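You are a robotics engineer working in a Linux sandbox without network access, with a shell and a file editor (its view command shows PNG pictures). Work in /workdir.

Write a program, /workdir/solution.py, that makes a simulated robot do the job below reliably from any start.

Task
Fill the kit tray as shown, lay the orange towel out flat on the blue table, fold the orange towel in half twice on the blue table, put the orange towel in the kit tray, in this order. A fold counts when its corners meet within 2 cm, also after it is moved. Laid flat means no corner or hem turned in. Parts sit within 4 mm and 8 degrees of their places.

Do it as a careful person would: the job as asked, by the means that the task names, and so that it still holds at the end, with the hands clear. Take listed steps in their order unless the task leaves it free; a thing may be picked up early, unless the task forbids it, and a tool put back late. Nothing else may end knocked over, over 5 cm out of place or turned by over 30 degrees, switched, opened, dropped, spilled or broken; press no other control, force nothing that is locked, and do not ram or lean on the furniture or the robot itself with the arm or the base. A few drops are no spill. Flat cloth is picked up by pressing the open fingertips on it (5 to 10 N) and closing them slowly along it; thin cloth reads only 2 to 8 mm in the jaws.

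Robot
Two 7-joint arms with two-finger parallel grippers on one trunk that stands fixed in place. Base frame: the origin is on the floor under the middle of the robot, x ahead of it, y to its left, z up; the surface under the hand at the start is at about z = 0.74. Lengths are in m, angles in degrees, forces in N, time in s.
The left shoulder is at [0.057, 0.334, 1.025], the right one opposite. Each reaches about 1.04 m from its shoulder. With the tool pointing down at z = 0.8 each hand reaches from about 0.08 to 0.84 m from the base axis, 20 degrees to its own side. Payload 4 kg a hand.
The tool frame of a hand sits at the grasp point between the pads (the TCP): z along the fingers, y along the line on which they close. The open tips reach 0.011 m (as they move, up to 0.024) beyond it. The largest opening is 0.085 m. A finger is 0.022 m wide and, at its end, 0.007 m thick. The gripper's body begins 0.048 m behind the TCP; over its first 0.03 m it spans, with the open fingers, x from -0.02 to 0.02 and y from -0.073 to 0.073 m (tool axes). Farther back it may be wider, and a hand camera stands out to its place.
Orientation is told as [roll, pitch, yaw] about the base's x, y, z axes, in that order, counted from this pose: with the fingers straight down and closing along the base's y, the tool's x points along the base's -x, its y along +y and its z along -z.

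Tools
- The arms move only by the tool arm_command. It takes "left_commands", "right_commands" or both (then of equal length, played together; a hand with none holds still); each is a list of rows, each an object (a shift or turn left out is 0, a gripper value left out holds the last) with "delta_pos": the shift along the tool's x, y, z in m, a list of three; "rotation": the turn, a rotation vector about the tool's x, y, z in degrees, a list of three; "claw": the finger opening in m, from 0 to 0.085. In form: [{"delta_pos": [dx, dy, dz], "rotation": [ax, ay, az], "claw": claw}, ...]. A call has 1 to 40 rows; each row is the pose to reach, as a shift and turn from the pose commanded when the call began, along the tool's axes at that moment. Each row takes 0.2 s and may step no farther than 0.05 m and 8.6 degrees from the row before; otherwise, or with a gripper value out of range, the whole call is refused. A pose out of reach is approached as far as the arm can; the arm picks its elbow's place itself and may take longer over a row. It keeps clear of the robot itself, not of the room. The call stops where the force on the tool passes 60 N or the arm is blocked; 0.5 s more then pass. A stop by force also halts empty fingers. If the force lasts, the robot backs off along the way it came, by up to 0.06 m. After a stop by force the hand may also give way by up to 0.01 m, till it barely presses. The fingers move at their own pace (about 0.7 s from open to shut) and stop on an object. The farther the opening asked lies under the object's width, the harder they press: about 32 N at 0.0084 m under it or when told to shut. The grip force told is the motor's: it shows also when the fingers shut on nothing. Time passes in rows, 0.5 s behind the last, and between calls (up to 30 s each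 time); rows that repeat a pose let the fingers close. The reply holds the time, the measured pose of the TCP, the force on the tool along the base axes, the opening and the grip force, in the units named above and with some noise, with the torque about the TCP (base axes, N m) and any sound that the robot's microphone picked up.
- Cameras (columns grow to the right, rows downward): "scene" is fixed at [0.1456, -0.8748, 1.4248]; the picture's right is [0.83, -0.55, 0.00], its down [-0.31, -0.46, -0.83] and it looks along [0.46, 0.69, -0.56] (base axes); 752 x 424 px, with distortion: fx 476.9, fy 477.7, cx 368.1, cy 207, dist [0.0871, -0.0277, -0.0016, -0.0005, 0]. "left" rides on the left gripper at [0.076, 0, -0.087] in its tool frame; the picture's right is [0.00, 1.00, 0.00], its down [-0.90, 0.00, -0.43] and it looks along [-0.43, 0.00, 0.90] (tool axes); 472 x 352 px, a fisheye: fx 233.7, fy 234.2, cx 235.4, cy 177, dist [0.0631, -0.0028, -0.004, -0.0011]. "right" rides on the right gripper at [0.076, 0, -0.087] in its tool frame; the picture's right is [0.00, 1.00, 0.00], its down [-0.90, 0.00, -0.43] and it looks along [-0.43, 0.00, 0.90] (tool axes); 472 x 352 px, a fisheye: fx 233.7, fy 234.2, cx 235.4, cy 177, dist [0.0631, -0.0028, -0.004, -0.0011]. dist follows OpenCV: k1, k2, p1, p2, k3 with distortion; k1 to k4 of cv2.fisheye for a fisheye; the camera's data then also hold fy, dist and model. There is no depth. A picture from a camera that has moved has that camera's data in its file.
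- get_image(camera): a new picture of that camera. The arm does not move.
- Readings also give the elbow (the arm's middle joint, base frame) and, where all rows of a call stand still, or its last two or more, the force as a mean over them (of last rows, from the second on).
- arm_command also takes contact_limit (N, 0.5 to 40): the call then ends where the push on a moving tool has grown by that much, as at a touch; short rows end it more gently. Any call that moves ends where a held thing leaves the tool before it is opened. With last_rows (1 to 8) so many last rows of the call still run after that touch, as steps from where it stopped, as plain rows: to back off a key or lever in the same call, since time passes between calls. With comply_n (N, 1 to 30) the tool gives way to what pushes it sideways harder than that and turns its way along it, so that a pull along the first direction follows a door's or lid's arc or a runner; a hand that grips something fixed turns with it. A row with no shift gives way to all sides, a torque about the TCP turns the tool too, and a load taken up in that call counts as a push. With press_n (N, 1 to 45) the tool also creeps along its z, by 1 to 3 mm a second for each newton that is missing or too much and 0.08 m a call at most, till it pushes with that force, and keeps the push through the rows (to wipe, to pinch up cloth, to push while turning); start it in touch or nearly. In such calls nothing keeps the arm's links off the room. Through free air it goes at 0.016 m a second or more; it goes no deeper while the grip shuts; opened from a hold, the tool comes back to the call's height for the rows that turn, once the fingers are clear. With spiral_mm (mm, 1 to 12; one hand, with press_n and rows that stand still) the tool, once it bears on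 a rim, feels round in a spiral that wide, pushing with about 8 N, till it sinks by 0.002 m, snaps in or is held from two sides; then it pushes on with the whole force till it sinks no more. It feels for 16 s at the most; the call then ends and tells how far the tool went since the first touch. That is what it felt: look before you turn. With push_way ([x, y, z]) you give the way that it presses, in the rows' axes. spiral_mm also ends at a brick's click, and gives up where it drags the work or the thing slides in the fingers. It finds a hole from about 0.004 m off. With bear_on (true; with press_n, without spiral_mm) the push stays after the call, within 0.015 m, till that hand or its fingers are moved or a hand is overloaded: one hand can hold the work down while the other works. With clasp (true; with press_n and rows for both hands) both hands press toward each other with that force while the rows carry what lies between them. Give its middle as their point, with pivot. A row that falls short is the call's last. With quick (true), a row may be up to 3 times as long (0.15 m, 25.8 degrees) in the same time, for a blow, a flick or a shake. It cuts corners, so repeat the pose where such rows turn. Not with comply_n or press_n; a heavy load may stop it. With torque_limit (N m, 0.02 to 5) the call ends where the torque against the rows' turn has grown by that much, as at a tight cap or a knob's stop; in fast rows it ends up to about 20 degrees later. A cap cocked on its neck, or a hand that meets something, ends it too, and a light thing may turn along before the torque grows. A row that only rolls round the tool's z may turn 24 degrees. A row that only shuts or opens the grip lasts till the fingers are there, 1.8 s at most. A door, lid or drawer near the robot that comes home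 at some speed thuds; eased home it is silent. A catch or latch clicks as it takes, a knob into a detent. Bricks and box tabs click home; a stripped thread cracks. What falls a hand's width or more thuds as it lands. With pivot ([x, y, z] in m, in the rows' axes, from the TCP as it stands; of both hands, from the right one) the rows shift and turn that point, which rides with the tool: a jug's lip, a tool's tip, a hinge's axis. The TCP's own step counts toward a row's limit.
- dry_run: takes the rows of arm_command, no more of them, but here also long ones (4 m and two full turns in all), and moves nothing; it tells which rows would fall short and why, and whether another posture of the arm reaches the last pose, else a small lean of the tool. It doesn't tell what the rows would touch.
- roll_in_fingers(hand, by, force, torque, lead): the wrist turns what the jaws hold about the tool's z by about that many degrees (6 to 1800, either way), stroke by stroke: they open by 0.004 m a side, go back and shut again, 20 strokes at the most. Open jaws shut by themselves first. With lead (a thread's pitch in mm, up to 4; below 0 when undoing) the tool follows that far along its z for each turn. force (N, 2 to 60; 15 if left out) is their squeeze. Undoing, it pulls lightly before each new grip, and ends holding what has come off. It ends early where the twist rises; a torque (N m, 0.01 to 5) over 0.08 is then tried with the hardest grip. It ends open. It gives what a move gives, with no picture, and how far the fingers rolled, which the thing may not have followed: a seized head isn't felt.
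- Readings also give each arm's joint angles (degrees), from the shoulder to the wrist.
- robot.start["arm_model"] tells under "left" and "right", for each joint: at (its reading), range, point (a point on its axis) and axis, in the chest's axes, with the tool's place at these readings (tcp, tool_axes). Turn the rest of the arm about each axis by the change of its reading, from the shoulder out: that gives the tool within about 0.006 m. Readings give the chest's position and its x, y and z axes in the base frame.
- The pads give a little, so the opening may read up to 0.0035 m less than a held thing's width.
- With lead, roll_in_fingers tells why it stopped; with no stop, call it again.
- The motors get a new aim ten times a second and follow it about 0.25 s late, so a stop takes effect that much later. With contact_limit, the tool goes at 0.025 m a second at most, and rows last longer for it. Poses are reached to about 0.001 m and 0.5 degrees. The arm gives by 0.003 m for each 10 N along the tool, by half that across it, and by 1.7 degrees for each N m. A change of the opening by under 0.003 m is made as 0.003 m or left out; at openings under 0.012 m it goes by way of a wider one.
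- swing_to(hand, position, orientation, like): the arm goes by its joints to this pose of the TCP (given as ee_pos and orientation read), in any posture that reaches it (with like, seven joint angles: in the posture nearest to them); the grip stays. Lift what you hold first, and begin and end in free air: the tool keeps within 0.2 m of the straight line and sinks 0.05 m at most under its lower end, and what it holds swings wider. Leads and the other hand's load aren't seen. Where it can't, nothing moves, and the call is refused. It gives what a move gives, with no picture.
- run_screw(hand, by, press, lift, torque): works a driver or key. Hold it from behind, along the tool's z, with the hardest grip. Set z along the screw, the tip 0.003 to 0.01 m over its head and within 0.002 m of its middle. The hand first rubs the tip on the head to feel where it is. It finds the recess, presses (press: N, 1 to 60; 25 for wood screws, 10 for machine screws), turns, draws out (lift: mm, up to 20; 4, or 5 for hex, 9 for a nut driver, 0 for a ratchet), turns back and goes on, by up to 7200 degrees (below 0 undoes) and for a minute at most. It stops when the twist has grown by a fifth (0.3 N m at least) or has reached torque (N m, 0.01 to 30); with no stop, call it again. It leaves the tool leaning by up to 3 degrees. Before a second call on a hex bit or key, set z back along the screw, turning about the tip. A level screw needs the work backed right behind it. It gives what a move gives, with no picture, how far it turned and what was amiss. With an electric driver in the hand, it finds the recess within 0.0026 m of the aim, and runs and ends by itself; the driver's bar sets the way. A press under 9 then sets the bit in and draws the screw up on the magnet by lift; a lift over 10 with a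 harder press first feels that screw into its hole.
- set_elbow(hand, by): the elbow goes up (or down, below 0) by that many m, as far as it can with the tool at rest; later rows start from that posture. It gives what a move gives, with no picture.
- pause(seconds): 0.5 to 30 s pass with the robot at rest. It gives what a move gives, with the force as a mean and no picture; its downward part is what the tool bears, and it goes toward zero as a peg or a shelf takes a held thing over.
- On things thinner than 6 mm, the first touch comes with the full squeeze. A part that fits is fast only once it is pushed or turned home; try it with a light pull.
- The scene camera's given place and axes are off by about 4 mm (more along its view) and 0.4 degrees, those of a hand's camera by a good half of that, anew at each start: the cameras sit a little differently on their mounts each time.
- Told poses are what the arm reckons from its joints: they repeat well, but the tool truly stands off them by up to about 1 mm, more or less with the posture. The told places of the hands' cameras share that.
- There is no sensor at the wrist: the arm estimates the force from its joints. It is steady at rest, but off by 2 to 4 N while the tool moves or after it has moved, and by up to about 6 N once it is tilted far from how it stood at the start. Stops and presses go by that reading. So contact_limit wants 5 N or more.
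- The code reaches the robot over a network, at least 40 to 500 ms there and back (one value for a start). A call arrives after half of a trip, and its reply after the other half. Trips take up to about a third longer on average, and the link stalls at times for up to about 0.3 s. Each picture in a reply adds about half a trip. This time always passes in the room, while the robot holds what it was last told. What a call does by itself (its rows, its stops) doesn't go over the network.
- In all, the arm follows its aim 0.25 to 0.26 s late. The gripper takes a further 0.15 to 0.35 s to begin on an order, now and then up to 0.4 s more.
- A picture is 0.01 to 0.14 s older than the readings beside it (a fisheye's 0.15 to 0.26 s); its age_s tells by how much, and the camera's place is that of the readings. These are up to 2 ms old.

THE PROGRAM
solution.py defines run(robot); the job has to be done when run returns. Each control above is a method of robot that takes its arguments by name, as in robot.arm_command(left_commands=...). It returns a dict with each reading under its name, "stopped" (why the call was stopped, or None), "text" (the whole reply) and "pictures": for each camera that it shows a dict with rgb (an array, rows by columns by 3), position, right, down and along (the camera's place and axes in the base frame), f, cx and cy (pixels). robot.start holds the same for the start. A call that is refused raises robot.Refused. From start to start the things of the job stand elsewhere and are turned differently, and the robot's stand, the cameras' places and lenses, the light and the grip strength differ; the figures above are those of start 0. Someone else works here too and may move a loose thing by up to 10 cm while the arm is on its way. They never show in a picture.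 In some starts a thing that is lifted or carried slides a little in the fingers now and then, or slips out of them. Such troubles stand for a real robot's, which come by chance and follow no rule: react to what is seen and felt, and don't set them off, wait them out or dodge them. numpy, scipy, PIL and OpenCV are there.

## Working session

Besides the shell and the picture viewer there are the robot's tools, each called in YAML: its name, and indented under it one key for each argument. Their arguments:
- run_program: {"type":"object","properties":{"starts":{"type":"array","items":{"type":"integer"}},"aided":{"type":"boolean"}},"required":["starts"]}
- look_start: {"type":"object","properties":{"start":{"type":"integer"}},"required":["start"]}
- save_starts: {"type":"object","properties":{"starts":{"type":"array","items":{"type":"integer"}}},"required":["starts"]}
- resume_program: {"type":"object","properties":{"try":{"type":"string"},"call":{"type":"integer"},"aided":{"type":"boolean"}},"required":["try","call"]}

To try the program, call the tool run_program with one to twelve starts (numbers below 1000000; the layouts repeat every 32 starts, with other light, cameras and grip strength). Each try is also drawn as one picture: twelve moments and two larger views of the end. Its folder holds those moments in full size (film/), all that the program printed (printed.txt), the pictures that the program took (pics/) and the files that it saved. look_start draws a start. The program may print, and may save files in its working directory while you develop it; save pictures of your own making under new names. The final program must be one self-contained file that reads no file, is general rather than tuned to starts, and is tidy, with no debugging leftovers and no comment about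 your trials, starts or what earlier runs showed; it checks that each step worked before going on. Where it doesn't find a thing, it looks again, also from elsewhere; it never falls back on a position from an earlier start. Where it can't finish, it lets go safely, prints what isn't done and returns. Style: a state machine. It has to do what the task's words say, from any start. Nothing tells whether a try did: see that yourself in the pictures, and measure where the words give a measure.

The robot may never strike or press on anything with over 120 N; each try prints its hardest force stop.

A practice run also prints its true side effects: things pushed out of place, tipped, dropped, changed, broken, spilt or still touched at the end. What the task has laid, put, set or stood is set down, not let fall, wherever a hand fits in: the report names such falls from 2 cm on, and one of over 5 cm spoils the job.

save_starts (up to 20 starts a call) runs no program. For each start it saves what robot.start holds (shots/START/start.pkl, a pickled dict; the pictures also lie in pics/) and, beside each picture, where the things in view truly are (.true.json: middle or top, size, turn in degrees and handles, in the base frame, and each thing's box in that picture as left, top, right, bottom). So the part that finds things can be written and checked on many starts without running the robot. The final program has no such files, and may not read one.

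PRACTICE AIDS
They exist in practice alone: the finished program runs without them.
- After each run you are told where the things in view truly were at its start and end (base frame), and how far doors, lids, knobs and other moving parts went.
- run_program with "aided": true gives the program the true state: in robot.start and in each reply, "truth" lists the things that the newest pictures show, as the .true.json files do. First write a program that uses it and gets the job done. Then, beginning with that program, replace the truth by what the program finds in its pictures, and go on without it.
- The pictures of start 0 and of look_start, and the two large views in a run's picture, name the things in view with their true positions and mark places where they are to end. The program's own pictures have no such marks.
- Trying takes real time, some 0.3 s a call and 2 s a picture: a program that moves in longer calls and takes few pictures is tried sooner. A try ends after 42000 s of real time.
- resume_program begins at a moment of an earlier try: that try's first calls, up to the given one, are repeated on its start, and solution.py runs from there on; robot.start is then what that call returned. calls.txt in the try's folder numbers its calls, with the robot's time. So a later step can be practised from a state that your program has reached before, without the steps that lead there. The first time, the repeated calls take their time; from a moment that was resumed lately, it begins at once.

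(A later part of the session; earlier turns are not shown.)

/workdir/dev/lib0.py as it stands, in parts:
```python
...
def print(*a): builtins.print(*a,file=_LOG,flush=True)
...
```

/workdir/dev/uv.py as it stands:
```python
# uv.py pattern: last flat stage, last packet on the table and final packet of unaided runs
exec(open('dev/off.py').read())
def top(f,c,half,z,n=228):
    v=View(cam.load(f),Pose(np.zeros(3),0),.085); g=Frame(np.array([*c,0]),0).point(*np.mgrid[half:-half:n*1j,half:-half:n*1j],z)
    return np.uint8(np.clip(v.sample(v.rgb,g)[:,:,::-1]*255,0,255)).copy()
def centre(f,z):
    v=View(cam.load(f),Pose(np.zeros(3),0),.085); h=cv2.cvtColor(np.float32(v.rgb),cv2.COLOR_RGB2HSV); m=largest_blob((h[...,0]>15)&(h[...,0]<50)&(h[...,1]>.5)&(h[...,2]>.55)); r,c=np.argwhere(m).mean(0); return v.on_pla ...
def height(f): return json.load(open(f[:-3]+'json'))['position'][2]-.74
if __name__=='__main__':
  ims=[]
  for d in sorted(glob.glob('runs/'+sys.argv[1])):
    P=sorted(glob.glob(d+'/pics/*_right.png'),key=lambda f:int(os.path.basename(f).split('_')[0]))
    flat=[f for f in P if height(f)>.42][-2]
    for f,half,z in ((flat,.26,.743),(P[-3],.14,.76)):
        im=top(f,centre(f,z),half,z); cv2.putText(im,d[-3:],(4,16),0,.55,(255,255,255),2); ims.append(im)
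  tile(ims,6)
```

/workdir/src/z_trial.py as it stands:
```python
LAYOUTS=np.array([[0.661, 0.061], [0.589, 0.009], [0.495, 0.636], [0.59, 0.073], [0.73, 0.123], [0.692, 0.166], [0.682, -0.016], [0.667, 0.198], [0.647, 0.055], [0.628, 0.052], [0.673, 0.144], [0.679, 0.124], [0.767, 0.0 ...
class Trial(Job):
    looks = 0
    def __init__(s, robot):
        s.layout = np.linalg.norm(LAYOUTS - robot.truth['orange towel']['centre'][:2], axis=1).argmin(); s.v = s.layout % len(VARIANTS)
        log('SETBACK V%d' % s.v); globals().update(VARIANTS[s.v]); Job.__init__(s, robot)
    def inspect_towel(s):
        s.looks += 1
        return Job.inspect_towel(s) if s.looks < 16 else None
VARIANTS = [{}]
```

View /workdir/runs/112_start314/film.png

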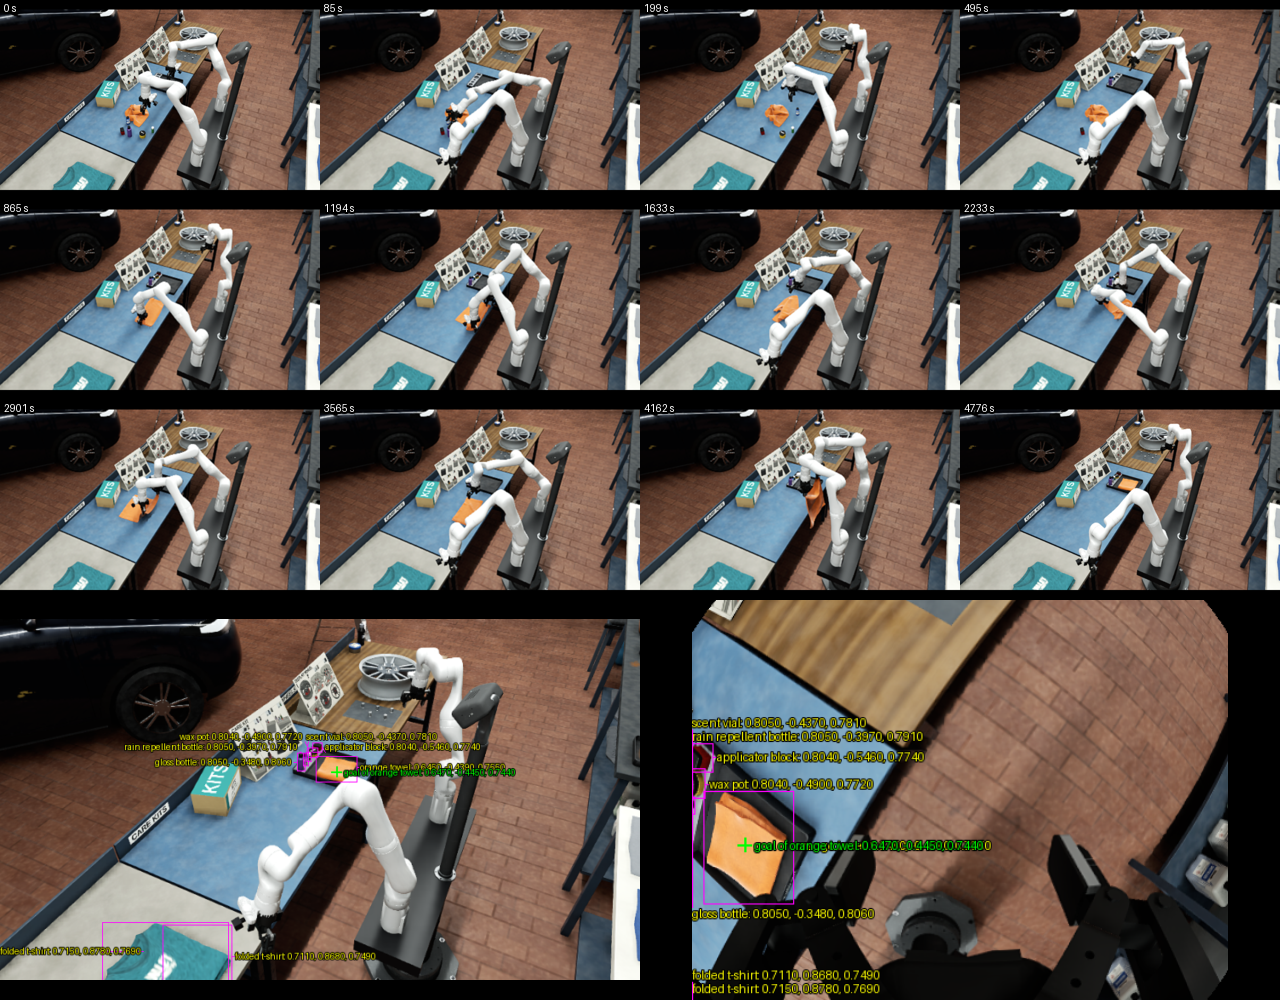

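```bash
cd /workdir && for d in runs/110_* runs/108_*; do echo "== $d"; grep -h -E "^TOWEL(4|5)" $d/log.txt | cut -c1-120 | sed -E 's/area [0-9.]+ //' | head -5; done | head -90; grep -l "pat\|press_top\|smooth" dev/*.py
```

```text
== runs/110_start279
TOWEL4 size 181 178 (1 -14) (1 -13) (5 -11) MAX 14 z [21 14  8  3]
TOWEL5 size 193 183 (1 -13) (-1 -11) (-3 6) MAX 20 z [25 12  7  7]
== runs/110_start281
TOWEL4 size 181 175 (1 -15) (5 -12) (4 -13) MAX 15 z [21 14  9  3]
TOWEL4 size 182 174 (-1 -19) (-1 -18) (-4 -17) MAX 19 z [21 14  8  3]
TOWEL5 size 189 179 (-0 -16) (-0 -12) (-1 -1) MAX 16 z [28 11  7  7]
TOWEL4 size 181 176 (-2 -16) (4 -13) (3 -12) MAX 16 z [24 14  9  3]
TOWEL4 size 183 176 (-2 -17) (-2 -15) (-2 -12) MAX 17 z [20 14  8  3]
== runs/110_start282
TOWEL4 size 180 179 (7 -14) (1 -20) (5 -14) MAX 20 z [21 10  8  3]
TOWEL4 size 178 180 (-3 -12) (-10 -22) (-9 -25) MAX 26 z [25 18 20  3]
== runs/110_start283
TOWEL4 size 180 177 (-4 -13) (-2 -15) (-2 -12) MAX 15 z [22 21  8  3]
TOWEL4 size 181 177 (-4 -13) (-10 -17) (-10 -15) MAX 19 z [22 22  8  3]
TOWEL4 size 176 179 (-2 -13) (4 -11) (-1 -14) MAX 14 z [22 21  8  3]
TOWEL5 size 186 181 (-1 -10) (3 -6) (-1 -1) MAX 10 z [28 24 11  7]
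== runs/110_start284
TOWEL4 size 179 173 (3 -14) (6 -13) (6 -12) MAX 14 z [22 14  8  3]
TOWEL4 size 181 173 (2 -17) (-2 -16) (-5 -12) MAX 17 z [21 14  8  3]
TOWEL5 size 187 178 (2 -14) (2 -11) (2 -0) MAX 14 z [26 12  7  7]
== runs/110_start285
TOWEL4 size 180 177 (2 -14) (1 -13) (2 -14) MAX 14 z [20 14  8  3]
TOWEL5 size 186 181 (2 -16) (-0 -15) (3 -6) MAX 16 z [28 14  8  7]
== runs/110_start286
TOWEL4 size 178 180 (4 -5) (7 -9) (9 -8) MAX 12 z [23 21  9  3]
TOWEL5 size 184 180 (5 -10) (6 -11) (7 1) MAX 12 z [27 23  9  7]
== runs/110_start287
TOWEL4 size 182 179 (-5 -17) (3 -12) (-1 -18) MAX 18 z [21 12  8  3]
TOWEL4 size 182 178 (-5 -18) (-3 -15) (-9 -16) MAX 18 z [20 14  7  3]
TOWEL5 size 190 181 (-1 -18) (2 -10) (-1 -6) MAX 18 z [26 13 11  7]
TOWEL4 size 177 178 (-1 -13) (-3 -20) (-4 -18) MAX 20 z [21 15  8  3]
TOWEL4 size 178 178 (-5 -15) (-5 -20) (-7 -16) MAX 21 z [19 14  8  3]
== runs/110_start288
TOWEL4 size 181 177 (1 -14) (1 -24) (3 -16) MAX 24 z [22 15  9  3]
TOWEL4 size 184 178 (11 -21) (18 -15) (12 -18) MAX 23 z [26 20 19  4]
== runs/110_start289
TOWEL4 size 179 174 (3 -12) (-1 -11) (2 -9) MAX 12 z [20 13  8  3]
TOWEL4 size 182 172 (1 -16) (-8 -15) (-5 -8) MAX 17 z [20 13  7  3]
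TOWEL4 size 182 172 (-1 -16) (-14 -16) (-3 -10) MAX 21 z [17 10  6  3]
TOWEL4 size 179 171 (1 -17) (-7 -16) (-3 -9) MAX 18 z [19 12  4  3]
TOWEL5 size 191 178 (0 -14) (-6 -12) (-5 1) MAX 16 z [23 11  7  7]
== runs/110_start291
TOWEL4 size 178 175 (1 -15) (8 -14) (9 -11) MAX 16 z [21 14  8  3]
TOWEL4 size 182 174 (3 -16) (-0 -15) (-3 -9) MAX 16 z [23 14  7  3]
TOWEL4 size 182 174 (1 -17) (0 -17) (-2 -10) MAX 17 z [24 14  8  3]
TOWEL5 size 189 178 (3 -16) (2 -13) (2 3) MAX 19 z [25 14  7  7]
== runs/110_start898
TOWEL4 size 178 180 (-1 -11) (3 -13) (3 -11) MAX 13 z [20 15  9  3]
TOWEL4 size 178 180 (-2 -11) (0 -14) (1 -13) MAX 14 z [20 14  9  3]
TOWEL5 size 187 183 (-1 -10) (-2 -9) (-2 -1) MAX 10 z [26 15  9  7]
== runs/108_start267
TOWEL4 size 178 180 (2 -11) (4 -13) (5 -10) MAX 14 z [21 14  8  3]
TOWEL4 size 178 179 (4 -13) (-1 -15) (-2 -9) MAX 15 z [23 13  7  3]
TOWEL5 size 189 179 (1 -15) (0 -17) (0 -7) MAX 17 z [28 19  8  7]
== runs/108_start269
TOWEL4 size 183 181 (-1 -14) (6 -11) (12 -10) MAX 16 z [21 14  9  3]
TOWEL5 size 189 185 (-5 -14) (0 -12) (3 -5) MAX 15 z [27 16 10  7]
TOWEL4 size 176 185 (-0 -8) (-1 -13) (-1 -12) MAX 13 z [27 14  9  3]
TOWEL5 size 189 189 (-2 -9) (-4 -12) (-12 -3) MAX 13 z [36 16 10  7]
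TOWEL4 size 182 182 (-5 -13) (-1 -11) (6 -17) MAX 18 z [25 17 11  9]
== runs/108_start270
TOWEL4 size 183 176 (9 -16) (12 -12) (12 -11) MAX 18 z [21 13  9  3]
TOWEL4 size 178 177 (14 -5) (11 -14) (12 -11) MAX 18 z [21 16 14  3]
TOWEL4 size 181 177 (2 0) (-7 -3) (7 -11) MAX 16 z [44 23  9  3]
TOWEL4 size 181 178 (5 -5) (1 -15) (2 -4) MAX 15 z [21 14  6  3]
TOWEL5 size 185 181 (4 -4) (1 -9) (6 11) MAX 21 z [27 14  7  7]
== runs/108_start271
TOWEL4 size 180 173 (2 -14) (2 -14) (3 -11) MAX 14 z [20 14  8  3]
TOWEL4 size 182 174 (-0 -17) (-4 -14) (-4 -8) MAX 17 z [20 13  7  3]
TOWEL4 size 182 173 (1 -16) (-3 -15) (-4 -10) MAX 16 z [20 14  8  3]
TOWEL5 size 189 181 (-1 -17) (-2 -19) (-5 0) MAX 19 z [24 13  7  7]
TOWEL4 size 180 189 (31 -16) (13 -10) (4 -12) MAX 34 z [26 19  8  3]
== runs/108_start272
TOWEL4 size 180 176 (-5 -22) (-2 -19) (-0 -13) MAX 23 z [20 13  7  3]
TOWEL4 size 172 182 (-1 -12) (4 -11) (0 -14) MAX 14 z [20 14  8  3]
TOWEL5 size 186 180 (2 -12) (1 -9) (-5 -5) MAX 12 z [25 15 10  7]
== runs/108_start273
TOWEL4 size 178 178 (1 -10) (4 -9) (6 -7) MAX 10 z [23 14  8  3]
TOWEL5 size 190 180 (2 -12) (1 -12) (-1 0) MAX 13 z [28 15  7  7]
== runs/108_start274
== runs/108_start275
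TOWEL4 size 182 176 (-0 -12) (3 -13) (3 -10) MAX 13 z [22 20  8  3]
TOWEL4 size 184 175 (1 -15) (-2 -14) (-3 -8) MAX 15 z [21 13  8  3]
TOWEL5 size 190 183 (-3 -18) (-7 -17) (-11 -11) MAX 18 z [24 15 10  7]
TOWEL4 size 177 186 (2 -10) (-6 -16) (2 -18) MAX 18 z [21 11 11  3]
TOWEL4 size 177 189 (-3 -10) (-14 -14) (-3 -14) MAX 20 z [18 12  8  3]
== runs/108_start276
TOWEL4 size 178 177 (1 -11) (-2 -15) (1 -14) MAX 15 z [24 20  9  3]
TOWEL5 size 182 180 (2 -16) (-5 -14) (-6 -9) MAX 16 z [26 17 11  7]
dev/big5.py
dev/c5.py
dev/cam.py
dev/close.py
dev/cyc.py
dev/data.py
dev/dg.py
dev/e8.py
dev/f1.py
dev/fallen.py
dev/fold.py
dev/hc.py
dev/lastpics.py
dev/lib0.py
dev/mid2.py
dev/off.py
dev/opt.py
dev/partdata.py
dev/pic.py
dev/pk.py
dev/pk4.py
dev/pkdata.py
dev/sc.py
dev/sn.py
dev/spr.py
dev/spr2.py
dev/stow_var.py
dev/stowvar.py
dev/t5.py
dev/t5c.py
dev/trial031.py
dev/trial_held.py
dev/turned_var.py
dev/tv.py
dev/uv.py
```

```bash
cd /workdir && cat dev/res.py dev/trial_base.py; cat dev/stroke_var.py; cat final.py; sed -n '60,260p' solution.py
```

```text
# res.py run call state "overrides" -> z_trial for resuming a dev run at a towel state
import sys,re,pickle,os,numpy as np
run,call,state,over=sys.argv[1],int(sys.argv[2]),sys.argv[3],sys.argv[4]
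S=pickle.load(open(f'runs/{run}/views.pkl','rb')); L=open(f'runs/{run}/log.txt').read()
n=max(k for k in S if k<=call); mounts={s['hand']:list(map(float,s['mount'])) for k,s in S.items() if k<=call}
tb=[float(x) for x in re.search(r'TABLE (.*)',L)[1].split()]
pre=L[:re.search(r'#%d '%call,L).start()]; f=int(re.findall(r'#(\d+) pic',pre[:pre.rindex('TOWEL1')])[-1])
open('src/z_trial.py','w').write(f'''
class Trial(Job):
    def get_bearings(s):
        r = s.robot.robot; r.get_image(camera='scene'); T = r.truth; t = {S[n]['truth']['kit tray_top']}
        s.table = Table(np.array([{tb[0]}, {tb[1]}, 0]), {tb[2]}, 0, 0); s.tray = Tray(np.array(t['top']) + .157 * unit(t['yaw'] + 90), t['yaw'] + 90)
        y = s.table.coordinates(s.tray.origin)[1]; s.table = replace(s.table, right_end=y - .26, left_end=y + .93)
        s.filled = list(KIT); s.robot.mount_error = {{h: np.array(m) for h, m in {mounts}.items()}}
        s.bench = Bench.for_both_arms(s.table, s.tray); s.towel_spot = at_height(T['orange towel']['centre'], TABLE_Z)
        c = np.array({S[f]['truth']['orange towel']['own_corners']}); s.order = np.argsort([(azimuth(p - c.mean(0)) - s.bench.ahead - 90) % 360 for p in c])
        return s.{state}
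    def recover(s): return None
    def shake_out(s): return None
    def corners_meet(s, *a): return True
{over}
''')
os.system('sh build.sh')
class Trial(Job):
    def get_bearings(s):
        r = s.robot.robot; r.get_image(camera='scene'); T = r.truth
        c = T['blue table_top']['top']; t = T['kit tray_top']
        s.table = Table(np.array([c[0] - .364, 0, 0]), 0, c[1] - .6, c[1] + .6); s.tray = Tray(np.array(t['top']) + [.157, 0, 0], 0)
        s.filled = list(KIT)
        c = np.array(T['orange towel']['own_corners']); s.order = np.argsort([(azimuth(p - c.mean(0)) - 90) % 360 for p in c])
        return s.inspect_towel
    def recover(s): return None
    def snap(s, tag, hands=['right']):
        s.robot.stay(hands, [None])
        for h in hands: s.robot.view(h)
        s.robot.robot.get_image(camera='scene')
        log('SNAP', tag, *[np.int32((p - [0, 0, .74]) * 1e3) for p in s.c], 'tips', *[np.int32((s.robot.pose(h).tips() - [0, 0, .74]) * 1e3) for h in hands], *[s.robot.width(h) for h in hands])
    @property
    def c(s): return np.array(s.robot.robot.truth['orange towel']['own_corners'])[s.order]
class Trial(Base):
    def stow_towel(self):
      for ALONG, IN, HEIGHT, BY in VARS:
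        robot, hand, box = self.robot, "right", self.towel.box
        f = Frame(box[2], azimuth(box[0] - box[1]) - 90)
        at = lambda y, z: reaching(hand, f.point(-IN, y, TABLE_Z + z), f.ahead)
        robot.travel({hand: at(ALONG, .05)}, claw=0.0)
        robot.move({hand: [at(ALONG, HEIGHT)] * 2}, step=.008)
        robot.move({hand: [at(ALONG - BY, HEIGHT)] * 2 + [at(ALONG - BY, .05)]}, step=.004); self.snap('gone')
        c = self.c; f = Frame(c[3], f.ahead)
        log('RESULT', *['(%.0f %.0f)' % tuple(1e3 * np.array(f.coordinates(p))) for p in c[:3]], np.int32(c[2] * 1e3), 'z', np.int32(1e3 * (c[[3, 0, 1, 2], 2] - .74)))
import glob,re
s=''.join(open(f).read() for f in sorted(glob.glob('src/[a-y]_*.py')))
s=''.join(l for l in s.splitlines(True) if not re.match(r'\s*(log|check_tray|check_part|check_towel|check_glance)\(',l))
s=s[:s.index('def run(robot):')]+'def run(robot):\n    Job(robot).run()\n'
s=re.sub(r'\n+(# -{60,} [^\n]*)\n',r'\n\n\n\1\n',s)
open('solution.py','w').write(s); compile(s,'solution.py','exec')
print(len(s.splitlines()),'lines; long:',[i+1 for i,l in enumerate(s.splitlines()) if len(l)>120])


def box_points(x, y, z, spacing=0.008):
    """Points that fill a box, given by its ranges."""
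    ticks = [np.linspace(a, b, int(abs(b - a) / spacing) + 2) for a, b in (x, y, z)]
    return np.stack(np.meshgrid(*ticks), -1).reshape(-1, 3)


def finger_boxes(width):
    """The pads and links of both fingers in the tool frame."""
    tip, half = tip_length(width), width / 2
    pieces = [(0.011, half, half + 0.007, tip - 0.040, tip),
              (0.008, half, half + 0.012, tip - 0.040, tip - 0.007),
              (0.014, half, half + 0.016, tip - 0.046, tip - 0.038),
              (0.017, half, half + 0.034, tip - 0.070, tip - 0.046)]
    return [box_points((-x, x), (side * inner, side * outer), (back, front), 0.01)
            for x, inner, outer, back, front in pieces for side in (1, -1)]


@lru_cache
def hand_points(width):
    """The whole hand with its camera and wrist, in the tool frame."""
    return np.vstack(finger_boxes(width) + [
        box_points((-0.020, 0.020), (-0.073, 0.073), (-0.078, -0.048), 0.016),
        box_points((-0.040, 0.040), (-0.045, 0.045), (-0.140, -0.078), 0.02),
        box_points((-0.062, 0.100), (-0.030, 0.030), (-0.140, -0.078), 0.02),
        box_points((-0.045, 0.045), (-0.045, 0.045), (-0.350, -0.140), 0.05)])


@dataclass(frozen=True)
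class Pose:
    """A TCP pose. head: azimuth of the camera's side of the hand; tilt: how far the
    fingers point that way; roll: a turn about that level direction."""
    p: np.ndarray
    head: float
    tilt: float = 0.0
    roll: float = 0.0

    @cached_property
    def axes(self):
        turn = Rotation.from_euler("ZXY", [self.head + 180, -self.roll, self.tilt], degrees=True)
        return turn.as_matrix() * [-1, 1, -1]

    @classmethod
    def of_tips(cls, point, head, tilt=0.0, roll=0.0, width=0.0):
        """The pose that has the middle of the fingertips at the point."""
        pose = cls(np.asarray(point, float), head, tilt, roll)
        return pose.shifted(-pose.axes[:, 2] * tip_length(width))

    @classmethod
    def of_camera(cls, point, head, tilt):
        """The pose that has the hand camera at the point; tilt 25 looks straight down."""
        pose = cls(np.asarray(point, float), head, tilt)
        return pose.shifted(-pose.axes @ [0.076, 0.0, -0.087])

    @classmethod
    def of_turn(cls, point, turn):
        """From the rotation that the robot's orientation readings describe."""
        yaw, roll, tilt = turn.as_euler("ZXY", degrees=True)
        return cls(np.asarray(point, float), wrap(yaw - 180), tilt, -roll)

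    def leaning(self, toward, angle):
        """Swung about the shut fingertips, so that they point that much more toward an azimuth."""
        swing = Rotation.from_rotvec(angle * unit(toward - 90), degrees=True)
        return Pose.of_turn(self.tips() + swing.apply(self.p - self.tips()),
                            swing * Rotation.from_matrix(self.axes * [-1, 1, -1]))

    def tips(self, width=0.0):
        return self.p + self.axes[:, 2] * tip_length(width)

    def shifted(self, by):
        return replace(self, p=self.p + by)

    def raised_to(self, z):
        return replace(self, p=at_height(self.p, max(z, self.p[2])))


def wrist_turn(hand, pose):
    """How far the hand is turned from the middle of its last joint's range."""
    return wrap(pose.head - azimuth(pose.p - SHOULDER[hand]))


def in_reach(hand, pose):
    """Whether the arm gets there with its elbow up and ahead of the shoulder, and its wrist within range."""
    wrist = pose.p - WRIST_BEHIND_TCP * pose.axes[:, 2] - SHOULDER[hand]
    span = np.linalg.norm(wrist)
    if not 0.28 < span < WRIST_REACH or np.linalg.norm(wrist - UP * UPPER_ARM) < FOREARM + 0.03:
        return False
    rise = np.arcsin(wrist[2] / span) - np.arccos((span ** 2 + FOREARM ** 2 - UPPER_ARM ** 2) / (2 * span * FOREARM))
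    forearm = np.cos(rise) * unit(azimuth(wrist)) + np.sin(rise) * UP
    return abs(wrist_turn(hand, pose)) < 140 and forearm @ pose.axes[:, 2] > np.cos(np.radians(114))


def within_reach(hand, pose):
    """The pose, leaning about the fingertips no more than the arm's reach asks.
    A plain tilt is preferred, as it keeps both fingertips level."""
    away = azimuth(pose.p - SHOULDER[hand])
    choices = (pose.leaning(*swing) for lean in sorted(range(-60, 104, 4), key=abs)
               for swing in ((pose.head, np.clip(lean, -32, 32)), (away, lean / 1.5)))
    return next((choice for choice in choices if in_reach(hand, choice)), pose)


def reaching(hand, tips, head):
    """The most upright pose that has the shut fingertips at a point."""
    return within_reach(hand, Pose.of_tips(tips, wrap(head)))


# ---------------------------------------------------------------- arms

class Arms:
    """Moves both arms through poses given in the base frame."""

    def __init__(self, robot):
        self.robot = robot
        self.reading = robot.pause(seconds=0.5)

    def pose(self, hand):
        turn = Rotation.from_euler("xyz", self.reading[hand + "_orientation"], degrees=True)
        return Pose.of_turn(self.reading[hand + "_ee_pos"], turn)

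    def width(self, hand):
        return self.reading[hand + "_width"]

    def follow(self, paths, step=0.045, claw=None, **options):
        """Takes each hand through its list of poses, in step with the other hand.
        Returns why the move was stopped, or None."""
        rows = self._interpolate(paths, step)
        count = len(next(iter(rows.values())))
        for first in range(0, count, 40):
            commands = {hand + "_commands": self._relative(hand, poses[first:first + 40], claw)
                        for hand, poses in rows.items()}
            self.reading = self.robot.arm_command(**commands, **options)
            if self.reading["stopped"]:
                return self.reading["stopped"]
            if any(np.linalg.norm(self.pose(hand).p - poses[:first + 40][-1].p) > 0.02
                   for hand, poses in rows.items()):
                return "out of reach"
        return None

    def move(self, paths, **options):
        """As follow, for moves that have to arrive."""
        stopped = self.follow(paths, **options)
        if stopped:
            raise Setback(f"a move ended early ({stopped})")

    def stay(self, hands, claws, **options):
        """Rows without a shift, one for each finger opening (None keeps it)."""
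        rows = [{} if claw is None else {"claw": float(claw)} for claw in claws]
        rows = [dict(row, delta_pos=[0.0, 0.0, 0.0]) for row in rows]
        self.reading = self.robot.arm_command(**{hand + "_commands": rows for hand in hands}, **options)

    def work_one_finger(self, still, start, end, **options):
        """Changes the opening slowly, and shifts each hand so that the finger toward its azimuth stays put."""
        def shift(hand, wider):
            axes = self.pose(hand).axes
            return (max(wider, 0) * abs(axes[2, 1]) * UP - wider * unit(still[hand])) / 2 @ axes

        claws = np.linspace(start, end, int(abs(end - start) / 0.004) + 1)
        orders = [float(claw) if claw > 0.006 else 0.0 for claw in [*claws[1:], end, end]]
        commands = {hand + "_commands": [{"claw": order, "delta_pos": shift(hand, before - start).tolist()}
                                         for before, order in zip([*claws, end], orders)]
                    for hand in still}
        self.reading = self.robot.arm_command(**commands, **options)

    def is_bent_back(self, hand):
        return self.reading[hand + "_joint angles"][1] < -10

    def is_twisted(self, hand):
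        joints = self.reading[hand + "_joint angles"]
        return self.is_bent_back(hand) or abs(joints[2]) > 40 or joints[3] < 0 or abs(joints[4]) > 100

    def unwind(self, hand, pose):
        """Goes to the pose by the joints, into the plain elbow-up posture."""
        like = [-SIDE[hand] * azimuth(pose.p - SHOULDER[hand]), 15, 0, 95, 0, 50, 0]
        self.reading = self.robot.swing_to(hand=hand, position=pose.p.tolist(), like=like,
                                           orientation=[0.0, pose.tilt, wrap(pose.head + 180)])

    def _interpolate(self, paths, step):
        def numbers(hand, pose):
            head = azimuth(pose.p - SHOULDER[hand]) + wrist_turn(hand, pose)
            return [*pose.p, head, pose.tilt, pose.roll]

        knots = np.array([[numbers(hand, pose) for pose in [self.pose(hand), *path]]
                          for hand, path in paths.items()])
        rows = []
        for a, b in zip(knots.swapaxes(0, 1), knots.swapaxes(0, 1)[1:]):
            shift = np.linalg.norm((b - a)[:, :3], axis=1).max()
            turn = np.linalg.norm((b - a)[:, 3:], axis=1).max()
            n = int(max(shift / step, turn / 7.0)) + 1
            rows += [a + (b - a) * (i + 1) / n for i in range(n)]
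        return {hand: [Pose(row[k, :3], *row[k, 3:]) for row in rows] for k, hand in enumerate(paths)}

    def _relative(self, hand, poses, claw):
        start = self.pose(hand)
        back = start.axes.T
        grip = {} if claw is None else {"claw": float(claw)}
        return [{"delta_pos": (back @ (pose.p - start.p)).tolist(),
                 "rotation": Rotation.from_matrix(back @ pose.axes).as_rotvec(degrees=True).tolist(),
                 **grip} for pose in poses]
```

run_program:
  starts: [316,317,318,319,320,321,930,323]

```text
start 316: the program ran to its end; ended at 704 s after 307 calls; force stops 0; side effects: none; picture: runs/113_start316/film.png
truly, at the start (base frame, m): gloss bottle middle [0.461, 0.426, 0.798], turned 125.0 degrees; rain repellent bottle middle [0.447, 0.243, 0.783], turned -98.0 degrees; scent vial middle [0.53, 0.344, 0.773], turned 124.0 degrees; wax pot middle [0.439, 0.157, 0.764], turned -13.0 degrees; applicator block middle [0.824, 0.368, 0.766], turned 116.0 degrees; orange towel middle [0.633, 0.089, 0.76], its own corners [[0.681, 0.133, 0.743], [0.698, -0.002, 0.748], [0.614, -0.042, 0.757], [0.573, 0.249, 0.743]], 34% lying open; blue table top [0.744, -0.11, 0.74], turned -90.0 degrees; kit tray top [0.545, -0.445, 0.744], turned -90.0 degrees; kit tray middle [0.58, -0.445, 0.756], turned -90.0 degrees
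truly, at the end (base frame, m): gloss bottle middle [0.702, -0.349, 0.806], turned 64.0 degrees; rain repellent bottle middle [0.702, -0.399, 0.791], turned 111.0 degrees; scent vial middle [0.702, -0.438, 0.781], turned 153.0 degrees; wax pot middle [0.702, -0.49, 0.772], turned -117.0 degrees; applicator block middle [0.702, -0.546, 0.774], turned -90.0 degrees; orange towel middle [0.549, -0.437, 0.756], its own corners [[0.628, -0.505, 0.765], [0.635, -0.498, 0.747], [0.633, -0.514, 0.747], [0.633, -0.516, 0.752]], 27% lying open; blue table top [0.744, -0.11, 0.74], turned -90.0 degrees; kit tray top [0.545, -0.446, 0.744], turned -90.0 degrees; folded t-shirt middle [0.615, 0.878, 0.769], turned -89.0 degrees; folded t-shirt middle [0.611, 0.868, 0.749], turned -91.0 degrees; wheel nut middle [0.49, -1.05, 0.755], turned -90.0 degrees; wheel nut middle [0.585, -1.04, 0.755], turned -90.0 degrees
Done: the tray is filled, and the towel lies folded in it.

start 317: the program ran to its end; ended at 716 s after 326 calls; force stops 0; side effects: none; picture: runs/113_start317/film.png
truly, at the start (base frame, m): gloss bottle middle [0.516, 0.237, 0.798], turned -63.0 degrees; rain repellent bottle middle [0.785, 0.267, 0.783], turned 2.0 degrees; scent vial middle [0.703, 0.244, 0.773], turned -43.0 degrees; wax pot middle [0.489, 0.338, 0.764], turned -160.0 degrees; applicator block middle [0.426, 0.124, 0.766], turned 84.0 degrees; orange towel middle [0.612, 0.015, 0.759], its own corners [[0.654, 0.09, 0.743], [0.7, -0.051, 0.747], [0.602, -0.12, 0.743], [0.517, 0.12, 0.743]], 35% lying open; blue table top [0.744, -0.16, 0.74], turned -90.0 degrees; kit tray top [0.545, -0.495, 0.744], turned -90.0 degrees; kit tray middle [0.58, -0.495,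 0.756], turned -90.0 degrees
truly, at the end (base frame, m): gloss bottle middle [0.711, -0.402, 0.806], turned -108.0 degrees; rain repellent bottle middle [0.71, -0.451, 0.791], turned -169.0 degrees; scent vial middle [0.71, -0.492, 0.781], turned 161.0 degrees; wax pot middle [0.709, -0.544, 0.772], turned -175.0 degrees; applicator block middle [0.709, -0.599, 0.774], turned -91.0 degrees; orange towel middle [0.549, -0.493, 0.756], its own corners [[0.619, -0.561, 0.768], [0.631, -0.562, 0.747], [0.633, -0.57, 0.75], [0.633, -0.571, 0.755]], 26% lying open; blue table top [0.744, -0.16, 0.74], turned -90.0 degrees; kit tray top [0.553, -0.497, 0.744], turned -91.0 degrees; folded t-shirt middle [0.615, 0.828, 0.769], turned -89.0 degrees; folded t-shirt middle [0.611, 0.818, 0.749], turned -91.0 degrees; wheel nut middle [0.49, -1.1, 0.755], turned -90.0 degrees
Done: the tray is filled, and the towel lies folded in it.

start 318: the program ran to its end; ended at 828 s after 341 calls; force stops 0; side effects: none; picture: runs/113_start318/film.png
truly, at the start (base frame, m): gloss bottle middle [0.481, 0.415, 0.798], turned -141.0 degrees; rain repellent bottle middle [0.749, 0.392, 0.783], turned 88.0 degrees; scent vial middle [0.486, 0.116, 0.773], turned -105.0 degrees; wax pot middle [0.693, 0.278, 0.764], turned 45.0 degrees; applicator block middle [0.472, 0.219, 0.766], turned -138.0 degrees; orange towel middle [0.66, 0.089, 0.76], its own corners [[0.702, 0.175, 0.743], [0.758, 0.038, 0.744], [0.669, -0.053, 0.756], [0.548, 0.218, 0.743]], 35% lying open; blue table top [0.794, -0.06, 0.74], turned -90.0 degrees; kit tray top [0.595, -0.395, 0.744], turned -90.0 degrees
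truly, at the end (base frame, m): gloss bottle middle [0.751, -0.298, 0.806], turned 159.0 degrees; rain repellent bottle middle [0.751, -0.344, 0.791], turned 96.0 degrees; scent vial middle [0.751, -0.385, 0.781], turned -72.0 degrees; wax pot middle [0.751, -0.438, 0.772], turned -83.0 degrees; applicator block middle [0.751, -0.494, 0.774], turned 90.0 degrees; orange towel middle [0.593, -0.383, 0.756], its own corners [[0.673, -0.453, 0.767], [0.673, -0.452, 0.747], [0.674, -0.46, 0.748], [0.672, -0.463, 0.752]], 26% lying open; blue table top [0.794, -0.06, 0.74], turned -90.0 degrees; kit tray top [0.594, -0.394, 0.744], turned -90.0 degrees; wheel nut middle [0.54, -1.0, 0.755], turned -90.0 degrees; folded t-shirt middle [0.665, 0.928, 0.769], turned -89.0 degrees; folded t-shirt middle [0.661, 0.918, 0.749], turned -91.0 degrees; wheel nut middle [0.635, -0.99, 0.755], turned -90.0 degrees
Done: the tray is filled, and the towel lies folded in it.

start 319: the program ran to its end; ended at 685 s after 328 calls; force stops 0; side effects: none; picture: runs/113_start319/film.png
truly, at the start (base frame, m): gloss bottle middle [0.482, 0.274, 0.798], turned -113.0 degrees; rain repellent bottle middle [0.544, 0.25, 0.783], turned -94.0 degrees; scent vial middle [0.67, 0.206, 0.773], turned 12.0 degrees; wax pot middle [0.44, 0.11, 0.764], turned -68.0 degrees; applicator block middle [0.566, 0.393, 0.766], turned 18.0 degrees; orange towel middle [0.643, -0.006, 0.76], its own corners [[0.689, 0.038, 0.743], [0.708, -0.098, 0.745], [0.626, -0.136, 0.757], [0.574, 0.157, 0.743]], 35% lying open; blue table top [0.744, -0.16, 0.74], turned -90.0 degrees; kit tray top [0.545, -0.495, 0.744], turned -90.0 degrees
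truly, at the end (base frame, m): gloss bottle middle [0.703, -0.397, 0.806], turned -172.0 degrees; rain repellent bottle middle [0.703, -0.443, 0.791], turned -49.0 degrees; scent vial middle [0.702, -0.485, 0.781], turned -134.0 degrees; wax pot middle [0.702, -0.538, 0.772], turned -174.0 degrees; applicator block middle [0.703, -0.594, 0.774], turned -90.0 degrees; orange towel middle [0.549, -0.484, 0.756], its own corners [[0.626, -0.557, 0.768], [0.629, -0.553, 0.747], [0.629, -0.562, 0.747], [0.629, -0.567, 0.75]], 27% lying open; blue table top [0.744, -0.16, 0.74], turned -90.0 degrees; kit tray top [0.545, -0.494, 0.744], turned -90.0 degrees; folded t-shirt middle [0.615, 0.828, 0.769], turned -89.0 degrees; folded t-shirt middle [0.611, 0.818, 0.749], turned -91.0 degrees; wheel nut middle [0.49, -1.1, 0.755], turned -90.0 degrees
Done: the tray is filled, and the towel lies folded in it.

start 320: the program ran to its end; ended at 796 s after 359 calls; force stops 0; side effects: none; picture: runs/113_start320/film.png
truly, at the start (base frame, m): gloss bottle middle [0.771, 0.319, 0.798], turned 16.0 degrees; rain repellent bottle middle [0.522, 0.451, 0.783], turned 104.0 degrees; scent vial middle [0.456, -0.041, 0.773], turned 102.0 degrees; wax pot middle [0.582, 0.357, 0.764], turned 113.0 degrees; applicator block middle [0.687, 0.208, 0.766], turned -104.0 degrees; orange towel middle [0.661, 0.061, 0.76], its own corners [[0.711, 0.133, 0.743], [0.746, -0.009, 0.748], [0.653, -0.071, 0.743], [0.568, 0.214, 0.743]], 36% lying open; blue table top [0.744, -0.11, 0.74], turned -90.0 degrees; kit tray top [0.545, -0.445, 0.744], turned -90.0 degrees; kit tray middle [0.58, -0.445, 0.756], turned -90.0 degrees
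truly, at the end (base frame, m): gloss bottle middle [0.703, -0.348, 0.806], turned -54.0 degrees; rain repellent bottle middle [0.702, -0.396, 0.791], turned -72.0 degrees; scent vial middle [0.702, -0.437, 0.781], turned -18.0 degrees; wax pot middle [0.702, -0.488, 0.772], turned 112.0 degrees; applicator block middle [0.704, -0.544, 0.774], turned 90.0 degrees; orange towel middle [0.542, -0.437, 0.756], its own corners [[0.623, -0.507, 0.764], [0.62, -0.5, 0.747], [0.623, -0.517, 0.747], [0.626, -0.518, 0.752]], 26% lying open; blue table top [0.744, -0.11, 0.74], turned -90.0 degrees; kit tray top [0.545, -0.445, 0.744], turned -90.0 degrees; folded t-shirt middle [0.615, 0.878, 0.769], turned -89.0 degrees; folded t-shirt middle [0.611, 0.868, 0.749], turned -91.0 degrees; wheel nut middle [0.49, -1.05, 0.755], turned -90.0 degrees; wheel nut middle [0.585, -1.04, 0.755], turned -90.0 degrees
Setback in pick_part: the wax pot seems to have moved
Done: the tray is filled, and the towel lies folded in it.

start 321: the program ran to its end; ended at 3967 s after 1574 calls; force stops 0; side effects: none; picture: runs/113_start321/film.png
truly, at the start (base frame, m): gloss bottle middle [0.679, 0.176, 0.798], turned -85.0 degrees; rain repellent bottle middle [0.47, 0.203, 0.783], turned 141.0 degrees; scent vial middle [0.654, 0.234, 0.773], turned 0.0 degrees; wax pot middle [0.427, 0.044, 0.764], turned -146.0 degrees; applicator block middle [0.468, 0.277, 0.766], turned 45.0 degrees; orange towel middle [0.589, 0.009, 0.759], its own corners [[0.638, 0.081, 0.744], [0.676, -0.061, 0.744], [0.561, -0.133, 0.752], [0.501, 0.169, 0.743]], 37% lying open; blue table top [0.744, -0.16, 0.74], turned -90.0 degrees; kit tray top [0.545, -0.495, 0.744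], turned -90.0 degrees; kit tray middle [0.58, -0.495, 0.756], turned -90.0 degrees
truly, at the end (base frame, m): gloss bottle middle [0.707, -0.405, 0.806], turned -146.0 degrees; rain repellent bottle middle [0.707, -0.454, 0.791], turned 4.0 degrees; scent vial middle [0.705, -0.495, 0.781], turned -158.0 degrees; wax pot middle [0.703, -0.547, 0.772], turned 125.0 degrees; applicator block middle [0.703, -0.603, 0.774], turned -92.0 degrees; orange towel middle [0.546, -0.485, 0.756], its own corners [[0.616, -0.568, 0.751], [0.615, -0.563, 0.747], [0.621, -0.56, 0.767], [0.615, -0.576, 0.754]], 26% lying open; blue table top [0.744, -0.16, 0.74], turned -90.0 degrees; kit tray top [0.548, -0.498, 0.744], turned -92.0 degrees; folded t-shirt middle [0.615, 0.828, 0.769], turned -89.0 degrees; folded t-shirt middle [0.611, 0.818, 0.749], turned -91.0 degrees; wheel nut middle [0.49, -1.1, 0.755], turned -90.0 degrees
Setback in carry_part: a move ended early (stopped in row 13 (right hand): the held thing left the tool; the commanded pose is now the measured one)
Setback in pick_towel_up: the fingers missed a layer of the towel
Done: the tray is filled, and the towel lies folded in it.

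start 930: the program ran to its end; ended at 2303 s after 886 calls; force stops 0; side effects: none; picture: runs/113_start930/film.png
truly, at the start (base frame, m): gloss bottle middle [0.215, 0.9, 0.798], turned 161.0 degrees; rain repellent bottle middle [0.469, 0.489, 0.783], turned -78.0 degrees; scent vial middle [0.322, 0.701, 0.773], turned 36.0 degrees; wax pot middle [0.195, 0.57, 0.764], turned -96.0 degrees; applicator block middle [0.245, 0.761, 0.766], turned 176.0 degrees; orange towel middle [0.495, 0.636, 0.76], its own corners [[0.462, 0.721, 0.743], [0.599, 0.671, 0.746], [0.599, 0.555, 0.743], [0.325, 0.64, 0.743]], 34% lying open; blue table top [0.674, 0.59, 0.74], turned -45.0 degrees; kit tray top [0.771, 0.212, 0.744], turned -45.0 degrees
truly, at the end (base frame, m): gloss bottle middle [0.807, 0.392, 0.806], turned 86.0 degrees; rain repellent bottle middle [0.843, 0.358, 0.791], turned -138.0 degrees; scent vial middle [0.871, 0.329, 0.781], turned -39.0 degrees; wax pot middle [0.907, 0.293, 0.772], turned -96.0 degrees; applicator block middle [0.946, 0.253, 0.774], turned 135.0 degrees; orange towel middle [0.759, 0.218, 0.755], its own corners [[0.875, 0.219, 0.753], [0.876, 0.221, 0.747], [0.862, 0.228, 0.747], [0.864, 0.226, 0.767]], 26% lying open; blue table top [0.674, 0.59, 0.74], turned -45.0 degrees; kit tray top [0.765, 0.212, 0.744], turned -45.0 degrees
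Done: the tray is filled, and the towel lies folded in it.

start 323: the program ran to its end; ended at 622 s after 287 calls; force stops 0; side effects: none; picture: runs/113_start323/film.png
truly, at the start (base frame, m): gloss bottle middle [0.447, 0.126, 0.798], turned 71.0 degrees; rain repellent bottle middle [0.419, 0.006, 0.783], turned 79.0 degrees; scent vial middle [0.717, 0.179, 0.773], turned -66.0 degrees; wax pot middle [0.499, 0.312, 0.764], turned 93.0 degrees; applicator block middle [0.456, 0.218, 0.766], turned -31.0 degrees; orange towel middle [0.59, 0.073, 0.76], its own corners [[0.64, 0.145, 0.743], [0.676, 0.006, 0.746], [0.58, -0.06, 0.743], [0.502, 0.189, 0.743]], 35% lying open; blue table top [0.744, -0.11, 0.74], turned -90.0 degrees; kit tray top [0.545, -0.445, 0.744], turned -90.0 degrees
truly, at the end (base frame, m): gloss bottle middle [0.702, -0.348, 0.806], turned 26.0 degrees; rain repellent bottle middle [0.701, -0.397, 0.791], turned -57.0 degrees; scent vial middle [0.702, -0.437, 0.781], turned -21.0 degrees; wax pot middle [0.701, -0.489, 0.772], turned 78.0 degrees; applicator block middle [0.702, -0.545, 0.774], turned -90.0 degrees; orange towel middle [0.542, -0.437, 0.756], its own corners [[0.622, -0.504, 0.77], [0.62, -0.507, 0.747], [0.622, -0.515, 0.748], [0.623, -0.516, 0.754]], 26% lying open; blue table top [0.744, -0.11, 0.74], turned -90.0 degrees; kit tray top [0.545, -0.445, 0.744], turned -90.0 degrees; folded t-shirt middle [0.615, 0.878, 0.769], turned -89.0 degrees; folded t-shirt middle [0.611, 0.868, 0.749], turned -91.0 degrees; wheel nut middle [0.49, -1.05, 0.755], turned -90.0 degrees; wheel nut middle [0.585, -1.04, 0.755], turned -90.0 degrees
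Done: the tray is filled, and the towel lies folded in it.
```

```bash
cd /workdir && cmp solution.py old/solution_111.py && echo same && cat > /tmp/c113.py <<'E'
import numpy as np, itertools
C={316:[[0.628, -0.505, 0.765], [0.635, -0.498, 0.747], [0.633, -0.514, 0.747], [0.633, -0.516, 0.752]],
317:[[0.619, -0.561, 0.768], [0.631, -0.562, 0.747], [0.633, -0.57, 0.75], [0.633, -0.571, 0.755]],
318:[[0.673, -0.453, 0.767], [0.673, -0.452, 0.747], [0.674, -0.46, 0.748], [0.672, -0.463, 0.752]],
319:[[0.626, -0.557, 0.768], [0.629, -0.553, 0.747], [0.629, -0.562, 0.747], [0.629, -0.567, 0.75]],
320:[[0.623, -0.507, 0.764], [0.62, -0.5, 0.747], [0.623, -0.517, 0.747], [0.626, -0.518, 0.752]],
321:[[0.616, -0.568, 0.751], [0.615, -0.563, 0.747], [0.621, -0.56, 0.767], [0.615, -0.576, 0.754]],
930:[[0.875, 0.219, 0.753], [0.876, 0.221, 0.747], [0.862, 0.228, 0.747], [0.864, 0.226, 0.767]],
323:[[0.622, -0.504, 0.77], [0.62, -0.507, 0.747], [0.622, -0.515, 0.748], [0.623, -0.516, 0.754]]}
P={316:([.545,-.446,-90],[[.702,-.349],[.702,-.399],[.702,-.438],[.702,-.49],[.702,-.546]]),
317:([.553,-.497,-91],[[.711,-.402],[.71,-.451],[.71,-.492],[.709,-.544],[.709,-.599]]),
318:([.594,-.394,-90],[[.751,-.298],[.751,-.344],[.751,-.385],[.751,-.438],[.751,-.494]]),
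319:([.545,-.494,-90],[[.703,-.397],[.703,-.443],[.702,-.485],[.702,-.538],[.703,-.594]]),
320:([.545,-.445,-90],[[.703,-.348],[.702,-.396],[.702,-.437],[.702,-.488],[.704,-.544]]),
321:([.548,-.498,-92],[[.707,-.405],[.707,-.454],[.705,-.495],[.703,-.547],[.703,-.603]]),
930:([.765,.212,-45],[[.807,.392],[.843,.358],[.871,.329],[.907,.293],[.946,.253]]),
323:([.545,-.445,-90],[[.702,-.348],[.701,-.397],[.702,-.437],[.701,-.489],[.702,-.545]])}
rel={}
for s,(t,p) in P.items():
    a=np.radians(t[2]+90); R=np.array([[np.cos(a),-np.sin(a)],[np.sin(a),np.cos(a)]])
    rel[s]=(np.array(p)-t[:2])@R*1e3
med=np.median(list(rel.values()),axis=0); print('median places in tray frame',med.round(1).tolist())
for s,c in C.items():
    c=np.array(c)*1000
    p=max(np.linalg.norm((a-b)[:2]) for a,b in itertools.combinations(c,2))
    d=max(np.linalg.norm((a-b)) for a,b in itertools.combinations(c,2))
    print(s,'corners planar %.1f  3D %.1f'%(p,d),' parts off median, max %.1f'%np.linalg.norm(rel[s]-med,axis=1).max())
E
python3 /tmp/c113.py; rm -f view/a.png; python3 dev/uv.py '113_*'; ls -la view/a.png
echo; for k in "^Done" "Not done" "carry_part.*held thing left" "_part.*(held thing left|slipped)" "does not go into" "seems to have moved" "missed a layer" "towel.*(held thing left|slipped)|fold.*(held thing left|slipped)" "out of reach"; do echo "$k: $(grep -l -E "$k" runs/11[123]_*/printed.txt | sed -E 's/.*start([0-9]+).*/\1/' | tr '\n' ' ') => $(grep -l -E "$k" runs/11[123]_*/printed.txt | wc -l)"; done
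cat runs/11[123]_*/printed.txt | sed -E 's/row [0-9]+/row N/; s/(gloss bottle|rain repellent bottle|scent vial|wax pot|applicator block)/PART/' | cut -c1-130 | sort | uniq -c | sort -rn
for d in runs/11[123]_*; do echo -n "${d#runs/}:$(ls $d/film | tail -1 | sed -E 's/.*_([0-9]+)s.*/\1/')s "; done
```

```text
same
median places in tray frame [[157.0, 97.0], [157.0, 48.9], [157.0, 8.0], [157.0, -44.0], [157.4, -99.8]]
316 corners planar 18.1  3D 20.7  parts off median, max 1.9
317 corners planar 17.2  3D 24.5  parts off median, max 1.0
318 corners planar 11.0  3D 20.3  parts off median, max 1.1
319 corners planar 14.0  3D 21.8  parts off median, max 2.4
320 corners planar 19.0  3D 19.7  parts off median, max 1.8
321 corners planar 17.1  3D 21.5  parts off median, max 2.0
930 corners planar 15.8  3D 23.9  parts off median, max 1.6
323 corners planar 12.0  3D 24.6  parts off median, max 1.3
-rw-r--r-- 1 agent agent 987253 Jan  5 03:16 view/a.png

^Done: 292 293 294 295 296 297 298 299 300 301 302 303 304 305 306 307 308 309 310 311 312 313 314 315 316 317 318 319 320 321 323 930  => 32
Not done:  => 0
carry_part.*held thing left: 294 301 302 305 312 314 321  => 7
_part.*(held thing left|slipped): 294 301 302 305 312 314 321  => 7
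does not go into: 294 296 300 309 310 312  => 6
seems to have moved: 292 294 295 298 301 303 304 320  => 8
missed a layer: 293 294 321  => 3
towel.*(held thing left|slipped)|fold.*(held thing left|slipped): 314  => 1
out of reach: 314  => 1
     32 Done: the tray is filled, and the towel lies folded in it.
      8 Setback in pick_part: the PART seems to have moved
      7 Setback in carry_part: a move ended early (stopped in row N (right hand): the held thing left the tool; the commanded pose is now 
      6 Setback in insert_part: the PART does not go into its pocket
      3 Setback in pick_towel_up: the fingers missed a layer of the towel
      1 Setback in spread_towel: a move ended early (stopped in row N (left hand): the held thing left the tool; the commanded pose is now
      1 Setback in choose_move: a move ended early (out of reach)
111_start292:974s 111_start293:804s 111_start294:3350s 111_start295:801s 111_start296:889s 111_start297:761s 111_start298:854s 111_start299:760s 111_start300:797s 111_start301:954s 111_start302:1419s 111_start303:756s 112_start304:788s 112_start305:831s 112_start306:710s 112_start307:763s 112_start308:848s 112_start309:935s 112_start310:834s 112_start311:696s 112_start312:975s 112_start313:651s 112_start314:4776s 112_start315:705s 113_start316:704s 113_start317:716s 113_start318:828s 113_start319:685s 113_start320:796s 113_start321:3967s 113_start323:622s 113_start930:2303s 
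```

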